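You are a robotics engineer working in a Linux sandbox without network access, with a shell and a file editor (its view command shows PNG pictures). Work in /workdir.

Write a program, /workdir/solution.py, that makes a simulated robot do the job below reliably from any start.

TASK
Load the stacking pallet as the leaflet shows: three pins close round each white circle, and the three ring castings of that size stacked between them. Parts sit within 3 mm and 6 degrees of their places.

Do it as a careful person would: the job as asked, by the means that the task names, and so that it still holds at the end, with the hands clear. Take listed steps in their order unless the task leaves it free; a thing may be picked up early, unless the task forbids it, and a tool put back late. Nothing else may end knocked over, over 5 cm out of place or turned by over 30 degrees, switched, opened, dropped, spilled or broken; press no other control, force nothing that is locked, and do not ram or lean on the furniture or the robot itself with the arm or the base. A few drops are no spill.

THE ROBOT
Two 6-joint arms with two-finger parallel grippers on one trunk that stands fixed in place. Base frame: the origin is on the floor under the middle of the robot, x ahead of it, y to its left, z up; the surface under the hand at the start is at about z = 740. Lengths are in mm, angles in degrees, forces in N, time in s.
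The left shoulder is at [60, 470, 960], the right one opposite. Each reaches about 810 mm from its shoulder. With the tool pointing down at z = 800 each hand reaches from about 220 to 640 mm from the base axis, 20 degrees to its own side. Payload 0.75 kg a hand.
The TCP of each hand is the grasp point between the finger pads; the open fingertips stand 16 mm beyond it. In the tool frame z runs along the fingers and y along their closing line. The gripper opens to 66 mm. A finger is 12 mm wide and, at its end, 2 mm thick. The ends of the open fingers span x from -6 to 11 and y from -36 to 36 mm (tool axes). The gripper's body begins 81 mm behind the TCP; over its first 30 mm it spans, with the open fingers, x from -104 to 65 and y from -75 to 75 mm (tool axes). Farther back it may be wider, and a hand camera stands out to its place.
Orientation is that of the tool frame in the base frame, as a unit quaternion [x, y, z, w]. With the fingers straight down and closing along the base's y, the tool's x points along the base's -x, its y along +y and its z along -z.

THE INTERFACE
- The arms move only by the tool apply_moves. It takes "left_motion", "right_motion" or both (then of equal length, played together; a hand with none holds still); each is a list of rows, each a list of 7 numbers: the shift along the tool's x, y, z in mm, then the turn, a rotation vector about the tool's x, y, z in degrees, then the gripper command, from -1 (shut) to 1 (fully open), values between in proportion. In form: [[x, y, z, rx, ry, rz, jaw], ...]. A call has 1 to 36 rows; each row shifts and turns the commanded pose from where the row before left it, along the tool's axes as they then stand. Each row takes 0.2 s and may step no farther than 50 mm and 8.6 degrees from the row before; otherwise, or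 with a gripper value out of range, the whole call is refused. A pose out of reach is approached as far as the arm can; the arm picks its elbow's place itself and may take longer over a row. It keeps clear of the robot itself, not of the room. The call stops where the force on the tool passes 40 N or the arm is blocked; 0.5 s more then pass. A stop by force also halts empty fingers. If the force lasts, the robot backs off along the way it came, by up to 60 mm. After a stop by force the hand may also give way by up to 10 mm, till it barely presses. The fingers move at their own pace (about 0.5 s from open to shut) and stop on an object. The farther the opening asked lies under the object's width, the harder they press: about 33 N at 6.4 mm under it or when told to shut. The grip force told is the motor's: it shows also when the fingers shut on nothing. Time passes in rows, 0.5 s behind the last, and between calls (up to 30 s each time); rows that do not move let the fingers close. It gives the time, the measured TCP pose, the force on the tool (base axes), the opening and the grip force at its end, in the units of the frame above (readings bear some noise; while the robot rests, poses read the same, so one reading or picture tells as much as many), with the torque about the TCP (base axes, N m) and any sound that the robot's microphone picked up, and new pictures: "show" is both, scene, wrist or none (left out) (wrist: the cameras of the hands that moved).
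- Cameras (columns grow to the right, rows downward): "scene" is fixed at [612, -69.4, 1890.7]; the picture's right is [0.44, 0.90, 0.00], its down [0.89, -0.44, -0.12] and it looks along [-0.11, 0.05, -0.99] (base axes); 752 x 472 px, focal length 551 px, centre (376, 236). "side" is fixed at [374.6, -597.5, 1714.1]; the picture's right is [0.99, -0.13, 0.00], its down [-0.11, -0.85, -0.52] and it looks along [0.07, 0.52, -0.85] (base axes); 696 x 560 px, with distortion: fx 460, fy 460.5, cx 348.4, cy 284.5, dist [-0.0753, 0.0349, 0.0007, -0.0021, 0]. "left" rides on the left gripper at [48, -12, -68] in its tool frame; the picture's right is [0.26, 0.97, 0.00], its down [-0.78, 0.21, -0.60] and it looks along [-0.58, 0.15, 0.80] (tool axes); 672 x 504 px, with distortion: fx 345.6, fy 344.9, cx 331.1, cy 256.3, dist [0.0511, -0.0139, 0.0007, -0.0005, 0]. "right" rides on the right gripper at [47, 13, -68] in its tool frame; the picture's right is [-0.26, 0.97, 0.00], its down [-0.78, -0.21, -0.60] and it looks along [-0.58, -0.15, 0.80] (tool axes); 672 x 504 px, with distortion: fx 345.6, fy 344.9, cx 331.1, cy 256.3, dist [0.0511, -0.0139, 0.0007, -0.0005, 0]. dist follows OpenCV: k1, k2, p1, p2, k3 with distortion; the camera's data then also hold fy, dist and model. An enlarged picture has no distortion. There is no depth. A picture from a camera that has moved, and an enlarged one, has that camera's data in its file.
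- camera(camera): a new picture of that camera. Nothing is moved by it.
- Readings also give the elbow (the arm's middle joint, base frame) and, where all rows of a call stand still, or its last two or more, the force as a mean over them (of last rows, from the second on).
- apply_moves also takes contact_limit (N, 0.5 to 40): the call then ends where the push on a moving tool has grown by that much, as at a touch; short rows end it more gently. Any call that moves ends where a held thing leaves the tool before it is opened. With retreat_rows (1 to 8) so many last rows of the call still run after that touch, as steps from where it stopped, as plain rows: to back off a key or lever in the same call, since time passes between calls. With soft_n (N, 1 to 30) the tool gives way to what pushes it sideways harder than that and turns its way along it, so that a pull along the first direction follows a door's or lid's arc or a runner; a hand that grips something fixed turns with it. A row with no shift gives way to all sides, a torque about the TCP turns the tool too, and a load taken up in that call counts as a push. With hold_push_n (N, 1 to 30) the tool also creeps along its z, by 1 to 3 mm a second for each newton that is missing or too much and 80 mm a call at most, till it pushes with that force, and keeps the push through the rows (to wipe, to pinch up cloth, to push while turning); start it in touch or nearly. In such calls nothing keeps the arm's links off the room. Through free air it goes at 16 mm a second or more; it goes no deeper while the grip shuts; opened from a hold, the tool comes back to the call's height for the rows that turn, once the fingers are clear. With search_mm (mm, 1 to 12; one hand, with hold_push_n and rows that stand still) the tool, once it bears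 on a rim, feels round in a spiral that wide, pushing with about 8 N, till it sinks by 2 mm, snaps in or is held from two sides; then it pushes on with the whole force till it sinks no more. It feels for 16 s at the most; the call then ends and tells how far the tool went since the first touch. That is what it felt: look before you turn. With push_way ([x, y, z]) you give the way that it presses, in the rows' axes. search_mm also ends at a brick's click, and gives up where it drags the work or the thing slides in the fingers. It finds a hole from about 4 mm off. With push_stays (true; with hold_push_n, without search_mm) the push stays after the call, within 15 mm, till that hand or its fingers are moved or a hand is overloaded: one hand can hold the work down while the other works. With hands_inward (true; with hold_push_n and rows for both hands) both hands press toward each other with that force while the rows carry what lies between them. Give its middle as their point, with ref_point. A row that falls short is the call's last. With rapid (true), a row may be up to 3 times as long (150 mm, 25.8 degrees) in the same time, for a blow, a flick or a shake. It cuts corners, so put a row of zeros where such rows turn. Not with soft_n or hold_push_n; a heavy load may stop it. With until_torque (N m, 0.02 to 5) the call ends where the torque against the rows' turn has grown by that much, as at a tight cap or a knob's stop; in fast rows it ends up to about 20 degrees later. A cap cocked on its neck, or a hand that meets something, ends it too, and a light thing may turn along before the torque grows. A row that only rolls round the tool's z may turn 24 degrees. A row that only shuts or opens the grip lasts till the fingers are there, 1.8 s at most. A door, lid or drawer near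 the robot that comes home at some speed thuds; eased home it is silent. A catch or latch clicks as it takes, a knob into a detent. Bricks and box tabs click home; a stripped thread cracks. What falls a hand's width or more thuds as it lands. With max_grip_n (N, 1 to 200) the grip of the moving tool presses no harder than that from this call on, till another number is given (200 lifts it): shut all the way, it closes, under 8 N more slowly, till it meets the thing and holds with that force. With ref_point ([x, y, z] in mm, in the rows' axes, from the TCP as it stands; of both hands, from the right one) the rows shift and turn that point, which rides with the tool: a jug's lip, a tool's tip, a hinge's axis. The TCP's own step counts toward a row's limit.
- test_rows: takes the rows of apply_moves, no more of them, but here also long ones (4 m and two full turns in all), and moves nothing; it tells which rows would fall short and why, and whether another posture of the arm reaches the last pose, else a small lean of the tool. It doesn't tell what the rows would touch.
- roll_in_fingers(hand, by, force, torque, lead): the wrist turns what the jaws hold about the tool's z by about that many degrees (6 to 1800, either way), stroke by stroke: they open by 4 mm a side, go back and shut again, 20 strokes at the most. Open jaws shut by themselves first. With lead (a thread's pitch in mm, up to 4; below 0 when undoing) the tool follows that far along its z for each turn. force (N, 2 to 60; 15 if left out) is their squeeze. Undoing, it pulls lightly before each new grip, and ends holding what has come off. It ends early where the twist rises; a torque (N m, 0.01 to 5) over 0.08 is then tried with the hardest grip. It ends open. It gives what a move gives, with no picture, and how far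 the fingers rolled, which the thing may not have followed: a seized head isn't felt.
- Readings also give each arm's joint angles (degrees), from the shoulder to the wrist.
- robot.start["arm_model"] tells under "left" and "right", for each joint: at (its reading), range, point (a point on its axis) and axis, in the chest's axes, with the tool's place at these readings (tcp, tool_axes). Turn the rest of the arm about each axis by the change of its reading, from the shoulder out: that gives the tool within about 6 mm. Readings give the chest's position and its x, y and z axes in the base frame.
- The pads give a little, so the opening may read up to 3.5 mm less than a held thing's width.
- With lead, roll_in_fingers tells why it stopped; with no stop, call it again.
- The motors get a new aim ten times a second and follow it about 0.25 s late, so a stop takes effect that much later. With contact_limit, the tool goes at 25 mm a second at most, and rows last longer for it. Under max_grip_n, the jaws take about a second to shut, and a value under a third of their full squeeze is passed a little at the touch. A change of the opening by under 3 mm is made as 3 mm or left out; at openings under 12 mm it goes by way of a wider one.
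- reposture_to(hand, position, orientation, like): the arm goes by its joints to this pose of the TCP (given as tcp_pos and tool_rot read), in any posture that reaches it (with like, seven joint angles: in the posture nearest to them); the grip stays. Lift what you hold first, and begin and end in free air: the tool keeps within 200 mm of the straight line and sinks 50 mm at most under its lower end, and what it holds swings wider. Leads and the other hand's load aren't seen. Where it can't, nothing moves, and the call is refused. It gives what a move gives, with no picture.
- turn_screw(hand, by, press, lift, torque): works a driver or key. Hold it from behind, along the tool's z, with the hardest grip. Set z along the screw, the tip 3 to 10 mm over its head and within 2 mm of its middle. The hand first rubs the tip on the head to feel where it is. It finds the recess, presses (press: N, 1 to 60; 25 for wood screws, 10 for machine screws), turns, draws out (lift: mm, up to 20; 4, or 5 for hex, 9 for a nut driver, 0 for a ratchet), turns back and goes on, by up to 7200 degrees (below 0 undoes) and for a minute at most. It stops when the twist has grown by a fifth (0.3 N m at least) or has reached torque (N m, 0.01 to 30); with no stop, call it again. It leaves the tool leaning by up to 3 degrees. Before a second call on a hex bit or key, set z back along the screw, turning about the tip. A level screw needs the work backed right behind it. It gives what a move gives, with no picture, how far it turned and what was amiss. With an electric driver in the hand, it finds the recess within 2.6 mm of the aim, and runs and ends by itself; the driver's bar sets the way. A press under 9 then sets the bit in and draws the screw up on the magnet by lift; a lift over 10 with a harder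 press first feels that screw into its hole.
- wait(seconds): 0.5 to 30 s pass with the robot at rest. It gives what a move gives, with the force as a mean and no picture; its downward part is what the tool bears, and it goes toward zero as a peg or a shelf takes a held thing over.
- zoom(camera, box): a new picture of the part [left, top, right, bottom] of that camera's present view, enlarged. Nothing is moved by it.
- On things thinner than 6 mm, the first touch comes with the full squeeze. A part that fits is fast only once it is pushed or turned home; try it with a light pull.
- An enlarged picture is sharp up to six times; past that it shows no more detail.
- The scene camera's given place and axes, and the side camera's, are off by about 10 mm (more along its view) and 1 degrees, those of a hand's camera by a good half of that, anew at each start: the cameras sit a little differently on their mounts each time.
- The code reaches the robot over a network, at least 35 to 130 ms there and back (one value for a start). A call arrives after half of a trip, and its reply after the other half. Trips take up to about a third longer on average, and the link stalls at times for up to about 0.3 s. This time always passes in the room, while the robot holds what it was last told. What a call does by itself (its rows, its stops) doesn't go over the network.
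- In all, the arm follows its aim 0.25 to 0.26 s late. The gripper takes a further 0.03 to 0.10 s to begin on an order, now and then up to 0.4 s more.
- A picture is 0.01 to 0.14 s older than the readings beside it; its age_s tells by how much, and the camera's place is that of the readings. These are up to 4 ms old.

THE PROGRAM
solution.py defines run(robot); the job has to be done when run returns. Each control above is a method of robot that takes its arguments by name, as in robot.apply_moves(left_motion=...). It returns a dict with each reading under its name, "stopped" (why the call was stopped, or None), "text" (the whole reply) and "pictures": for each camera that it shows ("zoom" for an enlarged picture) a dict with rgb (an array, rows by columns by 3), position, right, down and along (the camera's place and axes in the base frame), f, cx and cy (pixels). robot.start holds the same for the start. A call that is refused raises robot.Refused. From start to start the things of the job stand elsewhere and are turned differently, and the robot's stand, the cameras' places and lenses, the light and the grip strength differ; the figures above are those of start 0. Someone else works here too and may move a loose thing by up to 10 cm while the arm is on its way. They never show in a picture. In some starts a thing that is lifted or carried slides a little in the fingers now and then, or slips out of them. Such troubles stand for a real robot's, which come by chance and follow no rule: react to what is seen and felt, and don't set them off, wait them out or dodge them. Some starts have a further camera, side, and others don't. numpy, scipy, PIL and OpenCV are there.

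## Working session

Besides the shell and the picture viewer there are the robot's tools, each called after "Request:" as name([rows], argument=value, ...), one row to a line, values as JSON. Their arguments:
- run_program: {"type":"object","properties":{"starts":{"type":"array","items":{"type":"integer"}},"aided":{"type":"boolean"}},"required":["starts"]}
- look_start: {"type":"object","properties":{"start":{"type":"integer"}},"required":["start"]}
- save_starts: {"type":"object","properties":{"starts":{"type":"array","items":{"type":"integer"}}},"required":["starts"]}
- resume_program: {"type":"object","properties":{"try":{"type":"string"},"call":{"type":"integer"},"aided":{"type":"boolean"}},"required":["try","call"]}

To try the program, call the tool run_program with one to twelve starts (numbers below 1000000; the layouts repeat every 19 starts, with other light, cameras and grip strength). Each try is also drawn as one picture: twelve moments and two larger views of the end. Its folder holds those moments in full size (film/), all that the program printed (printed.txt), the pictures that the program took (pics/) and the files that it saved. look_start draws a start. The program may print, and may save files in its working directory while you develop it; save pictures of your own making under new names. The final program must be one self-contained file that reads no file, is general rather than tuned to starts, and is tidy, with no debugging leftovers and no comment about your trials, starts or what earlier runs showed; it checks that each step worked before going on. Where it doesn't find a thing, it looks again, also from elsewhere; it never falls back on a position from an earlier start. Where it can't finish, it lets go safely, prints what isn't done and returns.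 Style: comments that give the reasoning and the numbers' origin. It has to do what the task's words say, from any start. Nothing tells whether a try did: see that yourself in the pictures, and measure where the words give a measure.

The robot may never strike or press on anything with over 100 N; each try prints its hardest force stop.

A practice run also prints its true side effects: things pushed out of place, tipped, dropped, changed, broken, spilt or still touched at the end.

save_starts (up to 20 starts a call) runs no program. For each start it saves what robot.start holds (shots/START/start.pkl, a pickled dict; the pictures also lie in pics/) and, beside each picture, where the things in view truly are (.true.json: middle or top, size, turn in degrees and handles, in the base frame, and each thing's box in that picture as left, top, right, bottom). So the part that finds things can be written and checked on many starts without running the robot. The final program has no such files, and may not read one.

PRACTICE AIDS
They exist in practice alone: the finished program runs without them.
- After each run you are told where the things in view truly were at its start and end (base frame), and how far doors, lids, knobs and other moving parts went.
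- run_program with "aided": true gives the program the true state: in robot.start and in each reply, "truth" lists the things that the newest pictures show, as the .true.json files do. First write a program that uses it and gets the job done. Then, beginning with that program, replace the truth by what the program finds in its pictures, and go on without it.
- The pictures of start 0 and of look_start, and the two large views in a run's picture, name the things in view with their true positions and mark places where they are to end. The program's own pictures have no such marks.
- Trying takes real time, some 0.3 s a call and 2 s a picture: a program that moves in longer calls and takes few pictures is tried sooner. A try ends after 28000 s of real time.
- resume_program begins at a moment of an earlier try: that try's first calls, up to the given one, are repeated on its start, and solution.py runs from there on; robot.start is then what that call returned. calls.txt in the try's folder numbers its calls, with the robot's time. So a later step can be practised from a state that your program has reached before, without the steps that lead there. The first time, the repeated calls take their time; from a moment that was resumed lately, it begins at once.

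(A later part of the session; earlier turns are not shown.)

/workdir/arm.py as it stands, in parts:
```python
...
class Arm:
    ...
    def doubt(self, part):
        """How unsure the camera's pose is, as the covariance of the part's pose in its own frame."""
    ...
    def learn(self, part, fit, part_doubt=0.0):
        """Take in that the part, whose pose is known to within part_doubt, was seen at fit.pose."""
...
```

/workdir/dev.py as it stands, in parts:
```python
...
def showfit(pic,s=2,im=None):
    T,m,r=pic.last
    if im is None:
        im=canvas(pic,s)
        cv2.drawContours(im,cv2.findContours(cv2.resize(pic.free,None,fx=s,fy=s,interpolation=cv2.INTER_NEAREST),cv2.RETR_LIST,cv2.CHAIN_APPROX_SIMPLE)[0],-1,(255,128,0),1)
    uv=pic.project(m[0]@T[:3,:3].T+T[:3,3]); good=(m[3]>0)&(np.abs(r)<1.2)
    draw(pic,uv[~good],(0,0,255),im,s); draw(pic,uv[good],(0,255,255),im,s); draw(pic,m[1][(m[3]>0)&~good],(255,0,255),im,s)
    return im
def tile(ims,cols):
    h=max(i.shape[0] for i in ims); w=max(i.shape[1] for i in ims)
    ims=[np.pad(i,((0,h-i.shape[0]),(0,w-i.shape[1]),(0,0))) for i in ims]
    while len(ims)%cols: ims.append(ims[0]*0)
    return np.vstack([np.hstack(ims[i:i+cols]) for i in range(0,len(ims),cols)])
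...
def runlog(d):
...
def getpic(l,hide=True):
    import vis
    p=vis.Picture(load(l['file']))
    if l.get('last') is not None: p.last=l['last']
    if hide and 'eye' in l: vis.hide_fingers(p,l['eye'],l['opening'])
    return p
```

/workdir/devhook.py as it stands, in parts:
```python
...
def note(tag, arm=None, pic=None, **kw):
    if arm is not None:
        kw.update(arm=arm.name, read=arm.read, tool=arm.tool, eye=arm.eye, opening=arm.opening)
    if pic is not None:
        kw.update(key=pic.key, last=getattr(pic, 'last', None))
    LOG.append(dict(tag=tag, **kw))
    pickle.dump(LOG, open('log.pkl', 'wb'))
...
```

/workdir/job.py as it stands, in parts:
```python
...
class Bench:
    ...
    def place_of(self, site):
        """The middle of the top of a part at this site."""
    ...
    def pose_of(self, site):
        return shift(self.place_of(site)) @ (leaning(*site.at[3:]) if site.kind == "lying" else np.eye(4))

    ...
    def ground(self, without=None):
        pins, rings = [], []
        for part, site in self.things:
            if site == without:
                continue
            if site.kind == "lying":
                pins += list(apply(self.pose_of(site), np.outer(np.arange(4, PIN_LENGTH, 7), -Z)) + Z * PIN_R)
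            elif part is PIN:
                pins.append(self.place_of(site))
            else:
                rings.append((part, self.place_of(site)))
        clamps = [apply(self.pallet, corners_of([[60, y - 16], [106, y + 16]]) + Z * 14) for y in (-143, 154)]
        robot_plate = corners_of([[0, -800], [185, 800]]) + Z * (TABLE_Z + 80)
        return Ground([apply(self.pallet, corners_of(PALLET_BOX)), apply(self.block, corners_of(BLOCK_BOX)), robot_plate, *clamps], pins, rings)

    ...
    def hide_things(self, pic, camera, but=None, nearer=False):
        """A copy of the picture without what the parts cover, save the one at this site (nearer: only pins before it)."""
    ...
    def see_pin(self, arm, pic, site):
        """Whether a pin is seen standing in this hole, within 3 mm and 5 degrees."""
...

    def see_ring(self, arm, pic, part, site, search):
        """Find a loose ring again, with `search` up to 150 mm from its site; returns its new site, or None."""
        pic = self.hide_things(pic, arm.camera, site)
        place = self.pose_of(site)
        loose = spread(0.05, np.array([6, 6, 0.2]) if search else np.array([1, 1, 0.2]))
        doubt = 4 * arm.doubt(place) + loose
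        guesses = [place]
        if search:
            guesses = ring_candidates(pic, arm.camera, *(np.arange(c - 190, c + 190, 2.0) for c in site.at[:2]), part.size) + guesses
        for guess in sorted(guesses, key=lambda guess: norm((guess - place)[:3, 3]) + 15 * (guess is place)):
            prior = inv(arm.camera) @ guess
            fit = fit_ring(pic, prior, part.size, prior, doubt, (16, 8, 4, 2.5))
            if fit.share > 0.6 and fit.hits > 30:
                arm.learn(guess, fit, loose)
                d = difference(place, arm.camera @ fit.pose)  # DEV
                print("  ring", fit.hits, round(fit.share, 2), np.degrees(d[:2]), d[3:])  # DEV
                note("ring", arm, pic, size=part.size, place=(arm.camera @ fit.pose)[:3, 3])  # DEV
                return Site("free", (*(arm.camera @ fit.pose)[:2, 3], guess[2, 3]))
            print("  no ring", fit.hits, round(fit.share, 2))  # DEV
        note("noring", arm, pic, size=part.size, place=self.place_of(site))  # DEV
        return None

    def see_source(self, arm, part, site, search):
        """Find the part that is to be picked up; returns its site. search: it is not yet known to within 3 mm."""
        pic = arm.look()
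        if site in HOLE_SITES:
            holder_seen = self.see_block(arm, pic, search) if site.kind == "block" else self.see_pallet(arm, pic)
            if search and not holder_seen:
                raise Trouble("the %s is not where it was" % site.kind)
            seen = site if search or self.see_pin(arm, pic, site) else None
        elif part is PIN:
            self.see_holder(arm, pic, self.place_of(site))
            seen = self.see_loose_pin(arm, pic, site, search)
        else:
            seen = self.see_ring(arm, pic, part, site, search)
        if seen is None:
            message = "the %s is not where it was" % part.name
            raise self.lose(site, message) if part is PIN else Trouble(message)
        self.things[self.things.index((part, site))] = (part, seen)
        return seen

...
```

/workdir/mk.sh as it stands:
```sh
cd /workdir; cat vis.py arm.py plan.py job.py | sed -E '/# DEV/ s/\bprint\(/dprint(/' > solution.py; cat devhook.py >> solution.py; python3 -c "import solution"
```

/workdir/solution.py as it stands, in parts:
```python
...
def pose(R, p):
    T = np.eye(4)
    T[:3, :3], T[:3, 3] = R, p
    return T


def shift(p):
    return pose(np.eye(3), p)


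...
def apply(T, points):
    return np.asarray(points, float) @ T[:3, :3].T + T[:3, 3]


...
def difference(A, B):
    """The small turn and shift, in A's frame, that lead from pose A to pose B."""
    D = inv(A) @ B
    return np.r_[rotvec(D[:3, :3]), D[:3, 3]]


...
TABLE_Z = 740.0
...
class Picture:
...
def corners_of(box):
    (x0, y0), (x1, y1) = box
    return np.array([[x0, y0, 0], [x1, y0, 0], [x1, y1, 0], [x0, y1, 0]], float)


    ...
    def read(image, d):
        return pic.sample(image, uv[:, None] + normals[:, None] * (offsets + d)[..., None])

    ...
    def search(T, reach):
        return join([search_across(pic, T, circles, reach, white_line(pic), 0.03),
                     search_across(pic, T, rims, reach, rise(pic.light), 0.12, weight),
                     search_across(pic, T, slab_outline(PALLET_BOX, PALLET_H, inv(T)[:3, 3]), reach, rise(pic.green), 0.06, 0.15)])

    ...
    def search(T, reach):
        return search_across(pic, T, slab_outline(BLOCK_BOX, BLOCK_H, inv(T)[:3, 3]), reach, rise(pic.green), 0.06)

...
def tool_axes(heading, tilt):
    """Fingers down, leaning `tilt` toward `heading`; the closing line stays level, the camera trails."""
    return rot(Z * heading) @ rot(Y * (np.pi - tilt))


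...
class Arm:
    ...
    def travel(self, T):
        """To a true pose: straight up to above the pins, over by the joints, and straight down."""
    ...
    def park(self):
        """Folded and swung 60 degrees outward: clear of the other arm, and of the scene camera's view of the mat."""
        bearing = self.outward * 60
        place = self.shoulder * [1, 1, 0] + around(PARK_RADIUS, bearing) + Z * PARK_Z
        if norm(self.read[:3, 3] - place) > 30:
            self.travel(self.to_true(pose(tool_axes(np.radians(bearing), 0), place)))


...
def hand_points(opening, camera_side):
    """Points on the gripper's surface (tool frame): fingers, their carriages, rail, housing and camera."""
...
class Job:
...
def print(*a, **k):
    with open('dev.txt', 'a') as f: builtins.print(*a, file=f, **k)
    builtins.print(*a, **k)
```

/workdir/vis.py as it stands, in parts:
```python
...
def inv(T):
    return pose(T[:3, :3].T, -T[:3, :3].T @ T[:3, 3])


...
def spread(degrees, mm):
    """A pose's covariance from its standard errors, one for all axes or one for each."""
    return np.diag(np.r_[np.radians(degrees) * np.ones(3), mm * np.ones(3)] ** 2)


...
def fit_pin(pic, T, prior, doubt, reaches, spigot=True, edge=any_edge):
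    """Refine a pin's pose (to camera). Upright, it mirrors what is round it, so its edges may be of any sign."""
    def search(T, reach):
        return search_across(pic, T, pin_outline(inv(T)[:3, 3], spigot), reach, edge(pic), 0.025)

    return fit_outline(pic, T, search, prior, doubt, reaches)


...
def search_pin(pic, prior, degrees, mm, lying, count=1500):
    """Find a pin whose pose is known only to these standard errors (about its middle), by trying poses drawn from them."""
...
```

```bash
cd /workdir && for s in 10 11 13 15; do echo == $s; grep -B18 -A12 "RETRY" runs/022_start$s/printed.txt | cut -c1-150; done
```

```text
== 10
  lifted 12.8 12.8 32.5
  held 52 0.58 [-1.1 -5.1] [ -1.2  -0.1 -22.4] SLID
  held 38 0.45 [-0.4  1.4] [0.6 0.1 0.3] 
  pallet True 228 0.84 [ 0.1  0.  -0.1] [-0.4 -0.2  0.1]
  held 66 0.73 [-0.5  4.8] [  0.5   0.  -22.9] SLID
  pallet True 127 0.86 [ 0.  -0.1  0. ] [ 0.  -0.  -0.6]
  feel [ 2.5  0.4 -0.7]
  feel [ 1.4  0.5 -0.9]
  feel [ 1.4  0.  -0.8]
  feel [ 0.2  0.  -1.1]
  feel [-0.   0.1 -1.1]
  feel [-0.3  0.1 -1.1]
  feel [-1.4  0.2 -1.1]
  feel [-0.2  0.3 -1. ]
  feel [-0.5 -0.2 -1.1]
  feel [ 0.6 -0.4 -0.7]
  feel [ 1.1 -0.5 -0.8]
  feel [-0.4 -0.  -1.1]
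RETRY
  held 73 0.82 [-0.2 -4.6] [-0.3 -0.1  0.1] 
  pallet True 116 0.83 [-0.   0.1 -0.1] [ 0.2  0.3 -0.1]
  held 79 0.89 [-0.1 -0.9] [-0.4  0.   0.1] 
  pallet False 117 0.82 [0.1 0.  0.1] [-0.2 -0.1  0.2]
  feel [-0.6 -0.6 -8.1]
  push [ -1.1  -0.6 -13.8]
  home [  1.7  -0.2 -16.5]
  pallet True 121 0.85 [-0.  0. -0.] [0.2 0.  0. ]
  pin 59 0.89 [-0.5  0.1] [-0.1  0.   0.1]
plan pin 7 cost 0.4 right tilt 24 depth 26 block 0 -> pallet 7
  block 73 1.0 [-0.4] [-0.5 -0.5]
  block 33 0.97 [-0.] [ 0.  -0.1]
== 11
  centre [ 1.9 -1.7  0.5]
  centre [ 0.8 -1.4  0.7]
  centre [-0.5 -0.4  0.5]
  let go [-0.5 -0.3  0.5]
  pallet False 73 0.86 [-0.  -0.  -0.1] [-0.2  0.3  0.6]
  placed 56 0.86 [-0.  -0.1] [-0.2 -0.4 -0.5]
plan medium ring (1, 0) cost 4.6 right tilt 24 depth 9 free [ 690.3 -389.4  756. ] -> stack [1 0]
  ring 108 0.93 [-0.  -0.1] [-0.8 -0.2 -0.1]
  ring 89 0.92 [ 0. -0.] [ 0.1 -0.1  0. ]
  grip at [-0.8 -0.  -0.2]
  lifted 13.7 13.7 33.4
  held 71 0.86 [ 0.3 -0.1] [ 2.7  0.5 -0.5] 
  held 66 0.8 [ 0.3 -0.2] [ 0.1 -0.  -0.1] 
  pallet True 125 0.81 [ 0.4  0.3 -0.1] [ 0.2  0.8 -1.4]
  held 65 0.78 [ 0.  -0.1] [-0.1  0.   0. ] 
  pallet False 81 0.87 [-0.   0.  -0.2] [-0.2 -0.1 -0.1]
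  over [-0.4  0.2  4.2]
  cones [ 1.8 -0.5 -3.1]
RETRY
  held 59 0.71 [-0.1  0.1] [ 0.1 -0.1 -0.2] 
  pallet False 83 0.85 [ 0.1  0.1 -0. ] [-0.   0.2  0.2]
  held 63 0.76 [-0.  -0.1] [-0.  0.  0.] 
  pallet False 76 0.82 [ 0. -0. -0.] [-0.1 -0.1 -0.1]
  over [0.4 1.1 5.4]
  cones [ 0.3 -3.1 -7.9]
  down [-0.6 -2.2 11.7] 10.6
  centre [-0.4 -0.9 10.2]
  centre [-0.1 -0.8 10.2]
  let go [ 0.7 -0.4 10.2]
  pallet True 103 0.79 [-0.   0.1 -0. ] [0.6 0.1 0.9]
  placed 65 0.86 [ 0.4 -0.3] [ 0.  -0.6 -0.4]
== 13
  over [0.  0.9 5.7]
  cones [-0.1  0.4 -9.9]
  down [ 0.7  0.3 -0.6] 0.0
  let go [ 0.6 -0.5 -0.6]
  pallet False 105 0.85 [-0.1  0.1  0. ] [0.1 0.  0.2]
  placed 71 0.91 [-0.  -0.1] [ 0.7 -0.6 -0.4]
plan medium ring (1, 0) cost 2.9 right tilt 18 depth 9 free [ 573.2 -418.9  756. ] -> stack [1 0]
  ring 115 1.0 [-0.1  0. ] [-1.4 -0.5 -0. ]
  ring 95 1.0 [0. 0.] [ 0.1 -0.   0. ]
  grip at [-0.6 -0.5 -0.2]
  lifted 13.8 13.8 20.6
  held 82 0.96 [ 0.1 -0. ] [ 2.   0.4 -0.1] 
  held 71 0.83 [ 0.3 -0. ] [-0.  -0.1 -0.1] 
  pallet False 143 0.92 [ 0.1 -0.1  0.1] [-0.2  0.6 -0.1]
  held 69 0.81 [ 0.  -0.1] [-0.  0.  0.] 
  pallet False 115 0.91 [ 0.   0.  -0.1] [0.1 0.3 0. ]
  over [ 0.  -0.5  3.8]
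  cones [ 2.4 -2.2 -3.1]
RETRY
  held 67 0.78 [0. 0.] [ 0.  -0.  -0.1] 
  pallet False 112 0.89 [-0. -0.  0.] [-0.   0.   0.3]
  held 69 0.81 [ 0.1 -0.1] [-0.  0.  0.] 
  pallet False 105 0.91 [ 0.   0.1 -0. ] [ 0.1  0.1 -0.2]
  over [ 1.6 -0.2  5.3]
  cones [ 0.8  0.9 -6.2]
  down [0.7 1.5 5.9] 2.8
  down [0.2 1.3 1.7] 2.8
  centre [-0.8  1.4  0.2]
  centre [-0.5 -1.   0.2]
  centre [ 0.2 -1.4  0.7]
  centre [ 0.4 -1.5  0.1]
== 15
  lifted 12.5 12.5 31.1
  held 54 0.75 [-0.9 -2.7] [-0.8  0.5  1.5] 
  held 57 0.79 [-0.1  1.2] [ 1.6  0.  -0.3] 
  pallet True 242 0.81 [0.1 0.3 0.1] [-0.5  0.4 -0.2]
  held 58 0.78 [0.4 0.8] [ 0.9 -0.4 -0.2] 
  pallet True 166 0.82 [-0. -0.  0.] [0.2 0.6 0.3]
  feel [ 2.1 -0.3  1.3]
  feel [ 0.8  0.  -2.3]
  feel [ 0.8  0.5 -2.3]
  feel [ 0.7  0.4 -1.9]
  feel [-0.1 -0.  -2.3]
  feel [ 0.  -0.2 -2.3]
  feel [-1.2 -0.5 -3.3]
  feel [ 0.1 -1.  -1.2]
  feel [-0.9  0.6 -1.6]
  feel [ 0.5 -0.1  0.5]
  feel [-0.7  1.5 -0.3]
  feel [-0.4  0.7 -0.2]
RETRY
  held 62 0.85 [ 1.1 -2.9] [-1.  -0.5 -0. ] 
  pallet True 167 0.81 [-0.  -0.1  0. ] [-0.  -0.1 -0.1]
  held 62 0.85 [0.1 0.2] [ 0.3 -0.1 -0. ] 
  pallet True 168 0.8 [-0. -0. -0.] [-0.2  0.1  0.2]
  feel [ 1.3 -0.1 -2.4]
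  feel [-0.1  0.2 -6.5]
  push [  0.    0.1 -11.6]
  home [  0.4  -0.3 -16.1]
  pallet True 153 0.86 [ 0.1 -0.   0. ] [ 0.1 -0.2 -0.3]
  pin 49 0.71 [ 0.4 -0.5] [ 0.7  0.7 -0.7]
plan pin 3 cost 2.5 right tilt 36 depth 26 block 6 -> pallet 3
  block 48 0.96 [-0.] [-0.3 -1.1]
```

```bash
cd /workdir && cat > exp2.py <<'EOF'
def run(robot):
    import re
    job = Job(robot)
    arm = job.arms[0]
    job.arms[1].park()
    arm.travel(pose(tool_axes(-1.0, 0.1), [350, 100, 900]))
    for y in (-10, 150, 300):
      for z in (765, 800):
        for hd, tilt in ((0, 0), (-90, 0), (-69, 12), (-45, 12), (-69, 30), (-120, 12)):
            T = pose(tool_axes(np.radians(hd), np.radians(tilt)), [340, y, z])
            rows = []; cur = arm.aim
            for k in range(35):
                U = shift(-X * 5 * k) @ T
                d = difference(cur, U); rows.append([*map(float, d[3:]), *map(float, np.degrees(d[:3])), 0.0]); cur = U
            t = robot.test_rows(left_motion=rows)["text"]
            m = re.search(r"row (\d+)[^:]*: ([^;]*)", t)
            if m:
                U = shift(-X * 5 * (int(m[1]) - 1)) @ T
                P = apply(U, hand_points(33.0, -1)); 
                print(y, z, hd, tilt, "x", U[0, 3], m[2][:40], "hand min x", P[P[:, 0].argmin()])
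            else: print(y, z, hd, tilt, t[:200])
EOF
cp solution.py keep.py; cat exp2.py >> solution.py
```

```text
(no output)
```

Request:
run_program(starts=[18])

```text
start 18: the program ran to its end; ended at 13 s after 40 calls; force stops 0; side effects: none; picture: runs/023_start18/film.png
truly, at the start (base frame, mm): locating pin middle [423.0, -233.0, 781.0], turned -75.0 degrees; locating pin middle [435.0, -276.0, 781.0], turned -75.0 degrees; locating pin middle [446.0, -318.0, 781.0], turned -75.0 degrees; locating pin middle [466.0, -222.0, 781.0], turned -75.0 degrees; locating pin middle [477.0, -264.0, 781.0], turned -75.0 degrees; locating pin middle [489.0, -307.0, 781.0], turned -75.0 degrees; locating pin middle [508.0, -210.0, 781.0], turned -75.0 degrees; locating pin middle [520.0, -253.0, 781.0], turned -75.0 degrees; locating pin middle [531.0, -295.0, 781.0], turned -75.0 degrees; large ring casting middle [399.0, 196.0, 748.0], turned 58.0 degrees; large ring casting middle [574.0, 417.0, 748.0], turned -66.0 degrees; large ring casting middle [427.0, -437.0, 748.0], turned -25.0 degrees; medium ring casting middle [451.0, 379.0, 748.0], turned 23.0 degrees; medium ring casting middle [533.0, 227.0, 748.0], turned -30.0 degrees; medium ring casting middle [593.0, -453.0, 748.0], turned 83.0 degrees; small ring casting middle [698.0, 397.0, 748.0], turned -111.0 degrees
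truly, at the end (base frame, mm): locating pin middle [423.0, -233.0, 781.0], turned -75.0 degrees; locating pin middle [435.0, -276.0, 781.0], turned -75.0 degrees; locating pin middle [446.0, -318.0, 781.0], turned -75.0 degrees; locating pin middle [466.0, -222.0, 781.0], turned -75.0 degrees; locating pin middle [477.0, -264.0, 781.0], turned -75.0 degrees; locating pin middle [489.0, -307.0, 781.0], turned -75.0 degrees; locating pin middle [508.0, -210.0, 781.0], turned -75.0 degrees; locating pin middle [520.0, -253.0, 781.0], turned -75.0 degrees; locating pin middle [531.0, -295.0, 781.0], turned -75.0 degrees; large ring casting middle [399.0, 196.0, 748.0], turned 58.0 degrees; large ring casting middle [574.0, 417.0, 748.0], turned -66.0 degrees; large ring casting middle [427.0, -437.0, 748.0], turned -25.0 degrees; medium ring casting middle [451.0, 379.0, 748.0], turned 23.0 degrees; medium ring casting middle [533.0, 227.0, 748.0], turned -30.0 degrees; medium ring casting middle [593.0, -453.0, 748.0], turned 83.0 degrees; small ring casting middle [698.0, 397.0, 748.0], turned -111.0 degrees
55. -45. 911.]
-10 800 -69 12 x 240.0 the arm would meet the robot's body hand min x [147.7  21.2 900.3]
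-10 800 -45 12 x 235.0 the arm would meet the robot's body hand min x [138.  -19.  900.3]
-10 800 -69 30 x 245.0 the arm would meet the robot's body hand min x [142.7  47.3 876.1]
-10 800 -120 12 x 225.0 the arm would meet the robot's body hand min x [150.7  11.4 880.6]
150 765 0 0 x 230.0 the arm would meet the robot's body hand min x [162. 152. 876.]
150 765 -90 0 x 235.0 the arm would meet the robot's body hand min x [160. 115. 876.]
150 765 -69 12 x 250.0 the arm would meet the robot's body hand min x [157.7 181.2 865.3]
150 765 -45 12 x 245.0 the arm would meet the robot's body hand min x [148.  141.  865.3]
150 765 -69 30 x 265.0 the arm would meet the robot's body hand min x [162.7 207.3 841.1]
150 765 -120 12 x 230.0 the arm would meet the robot's body hand min x [155.7 171.4 845.6]
150 800 0 0 x 190.0 the arm would meet the robot's body hand min x [122. 152. 911.]
150 800 -90 0 x 230.0 the arm would meet the robot's body hand min x [155. 115. 911.]
150 800 -69 12 x 240.0 the arm would meet the robot's body hand min x [147.7 181.2 900.3]
150 800 -45 12 x 235.0 the arm would meet the robot's body hand min x [138.  141.  900.3]
150 800 -69 30 x 245.0 the arm would meet the robot's body hand min x [142.7 207.3 876.1]
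150 800 -120 12 x 225.0 the arm would meet the robot's body hand min x [150.7 171.4 880.6]
300 765 0 0 x 230.0 the arm would meet the robot's body hand min x [162. 302. 876.]
300 765 -90 0 x 235.0 the arm would meet the robot's body hand min x [160. 265. 876.]
300 765 -69 12 x 255.0 the arm would meet the robot's body hand min x [162.7 331.2 865.3]
300 765 -45 12 x 245.0 the arm would meet the robot's body hand min x [148.  291.  865.3]
300 765 -69 30 x 265.0 the arm would meet the robot's body hand min x [162.7 357.3 841.1]
300 765 -120 12 x 230.0 the arm would meet the robot's body hand min x [155.7 321.4 845.6]
300 800 0 0 x 190.0 the arm would meet the robot's body hand min x [122. 302. 911.]
300 800 -90 0 x 230.0 the arm would meet the robot's body hand min x [155. 265. 911.]
300 800 -69 12 x 240.0 the arm would meet the robot's body hand min x [147.7 331.2 900.3]
300 800 -45 12 x 235.0 the arm would meet the robot's body hand min x [138.  291.  900.3]
300 800 -69 30 x 245.0 the arm would meet the robot's body hand min x [142.7 357.3 876.1]
300 800 -120 12 x 225.0 the arm would meet the robot's body hand min x [150.7 321.4 880.6]
```

```bash
cd /workdir && python3 - <<'EOF'
s = open('job.py').read()
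s = s.replace('''        robot_plate = corners_of([[0, -800], [185, 800]]) + Z * (TABLE_Z + 80)
''', '''        trunk = corners_of([[0, -800], [185, 800]]) + Z * (TABLE_Z + 180)  # with the room that the arms keep from it
''').replace("robot_plate, *clamps", "trunk, *clamps")
open('job.py', 'w').write(s)
EOF
sh mk.sh; python3 - <<'EOF'
from dev import *
import solution as S
L=runlog('runs/022_start13')
P=[l for l in L if l['tag']=='pin']
ims=[]
for l in P:
    T,m,r=l['last']; h=int(np.sum((m[3]>0)&(np.abs(r)<1.2)))
    if h<45: ims.append(showfit(getpic(l),s=1)); print(h)
cv2.imwrite('v/a.png',tile(ims,2))
EOF
```

```text
37
24
```

View /workdir/v/a.png

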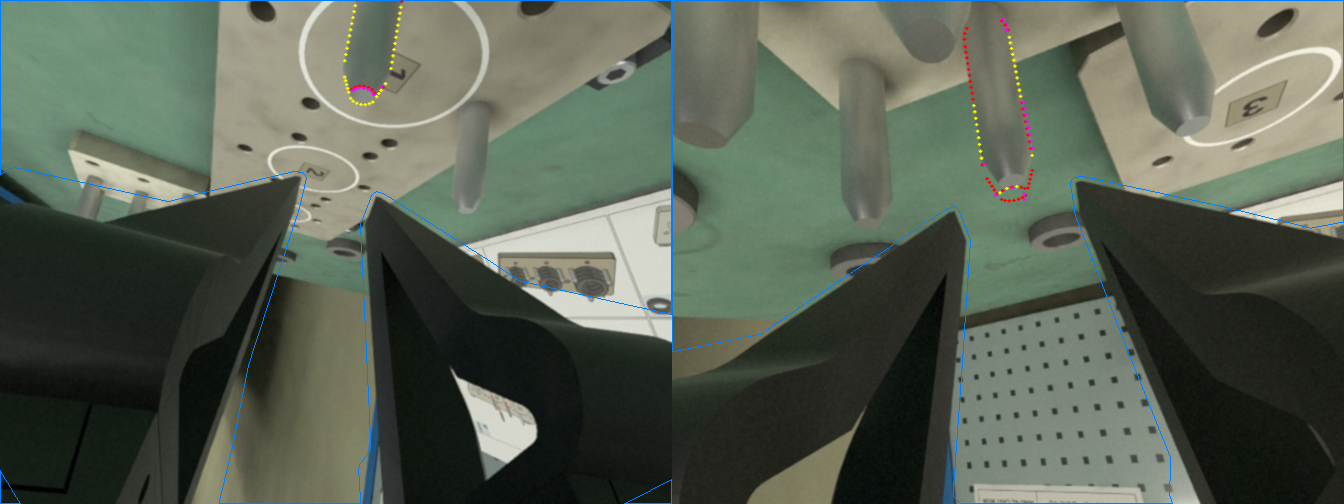

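```bash
cd /workdir && cat runs/022_start*/printed.txt | grep -E "block [0-9]+ [0-9.]+   pin" | cut -c1-100; cat runs/022_start*/printed.txt | grep -A2 -E "block [0-9]+ [0-9.]+   pin" | grep -E "lifted" | wc -l;  cat runs/022_start*/printed.txt | grep -A3 -E "block [0-9]+ [0-9.]+   pin" | grep -E "held"
```

```text
  block 14 1.0   pin 59 0.84 [-0.  -0.7] [ 0.9 -1.   0.1]
  block 3 0.43   pin 9 0.21 [ 0.1 -0.1] [ 0.5  0.8 -0.1]
  block 30 0.88   block 30 0.86   pin 63 0.9 [-0.2 -0. ] [ 0.1  0.3 -2.3]
  block 7 0.5   pin 24 0.41 [0.8 0.4] [-0.4  1.5  0.7]
  block 7 1.0   pin 59 0.86 [-0.5 -0.4] [ 0.9 -1.3 -1. ]
  block 12 1.0   pin 61 0.87 [-0.  -0.3] [ 0.4 -2.3 -0.2]
  block 13 1.0   pin 58 0.83 [-0.2 -0.4] [ 0.2 -1.2 -0.8]
  block 38 0.75   pin 64 0.91 [-0.2 -0.5] [-1.4  1.7 -1.9]
  block 11 1.0   pin 56 0.95 [-0.3 -0.4] [-0.6  1.7 -0.4]
  block 15 1.0   pin 59 0.98 [0.1 0.3] [ 0.7 -0.4 -1. ]
  block 14 1.0   pin 51 0.86 [-0.3  0.3] [ 1.1  0.2 -1.5]
8
  held 55 0.65 [0.1 0.5] [1.1 0.  0.3] 
  held 59 0.76 [-0.3 -2.6] [-0.4  0.  -0.6] 
  held 54 0.75 [-0.9 -2.7] [-0.8  0.5  1.5] 
  held 63 0.83 [-0.6 -2.5] [-1.2  0.4 -0.4] 
  held 71 0.85 [0.5 0.2] [ 1.5 -0.4 -1.1] 
  held 57 0.85 [-0.1 -1.8] [-0.6  0.4  0. ] 
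  held 54 1.0 [ 0.6 -1.8] [-0.3 -0.3 -0.1] 
  held 53 1.0 [ 1.  -1.9] [-0.8 -0.4 -0.9] 
```

```bash
cd /workdir && python3 - <<'EOF'
s = open('job.py').read()
s = s.replace('''    def see_ring(self, arm, pic, part, site, search):
''', '''    def go_by_pin(self, arm, pic, site):
        """Correct the arm's pose by the pin in this hole, where too little of the holder shows; False if no pin is seen."""
        place, play = self.pose_of(site), spread(np.array([1, 1, 0.05]), 0.7)
        prior = inv(arm.camera) @ place
        pic = self.hide_things(pic, arm.camera, site, nearer=True)
        T = search_pin(pic, prior, [1, 1, 0.1], [2.5, 2.5, 2], False).pose
        fit = fit_pin(pic, T, prior, 4 * arm.doubt(place) + play, (4, 2.5), False)
        d = difference(prior, fit.pose)  # DEV
        print("  by pin", fit.hits, round(fit.share, 2), np.degrees(d[:2]), d[3:])  # DEV
        note("bypin", arm, pic, place=self.place_of(site))  # DEV
        seen = fit.share > 0.6 and fit.hits > 25
        if seen:
            arm.learn(place, fit, play)
        return seen

    def see_ring(self, arm, pic, part, site, search):
''')
s = s.replace('''            seen = site if search or self.see_pin(arm, pic, site) else None
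''', '''            seen = site if search or holder_seen and self.see_pin(arm, pic, site) or self.go_by_pin(arm, pic, site) else None
''')
open('job.py', 'w').write(s)
EOF
sh mk.sh
```

```text
(no output)
```

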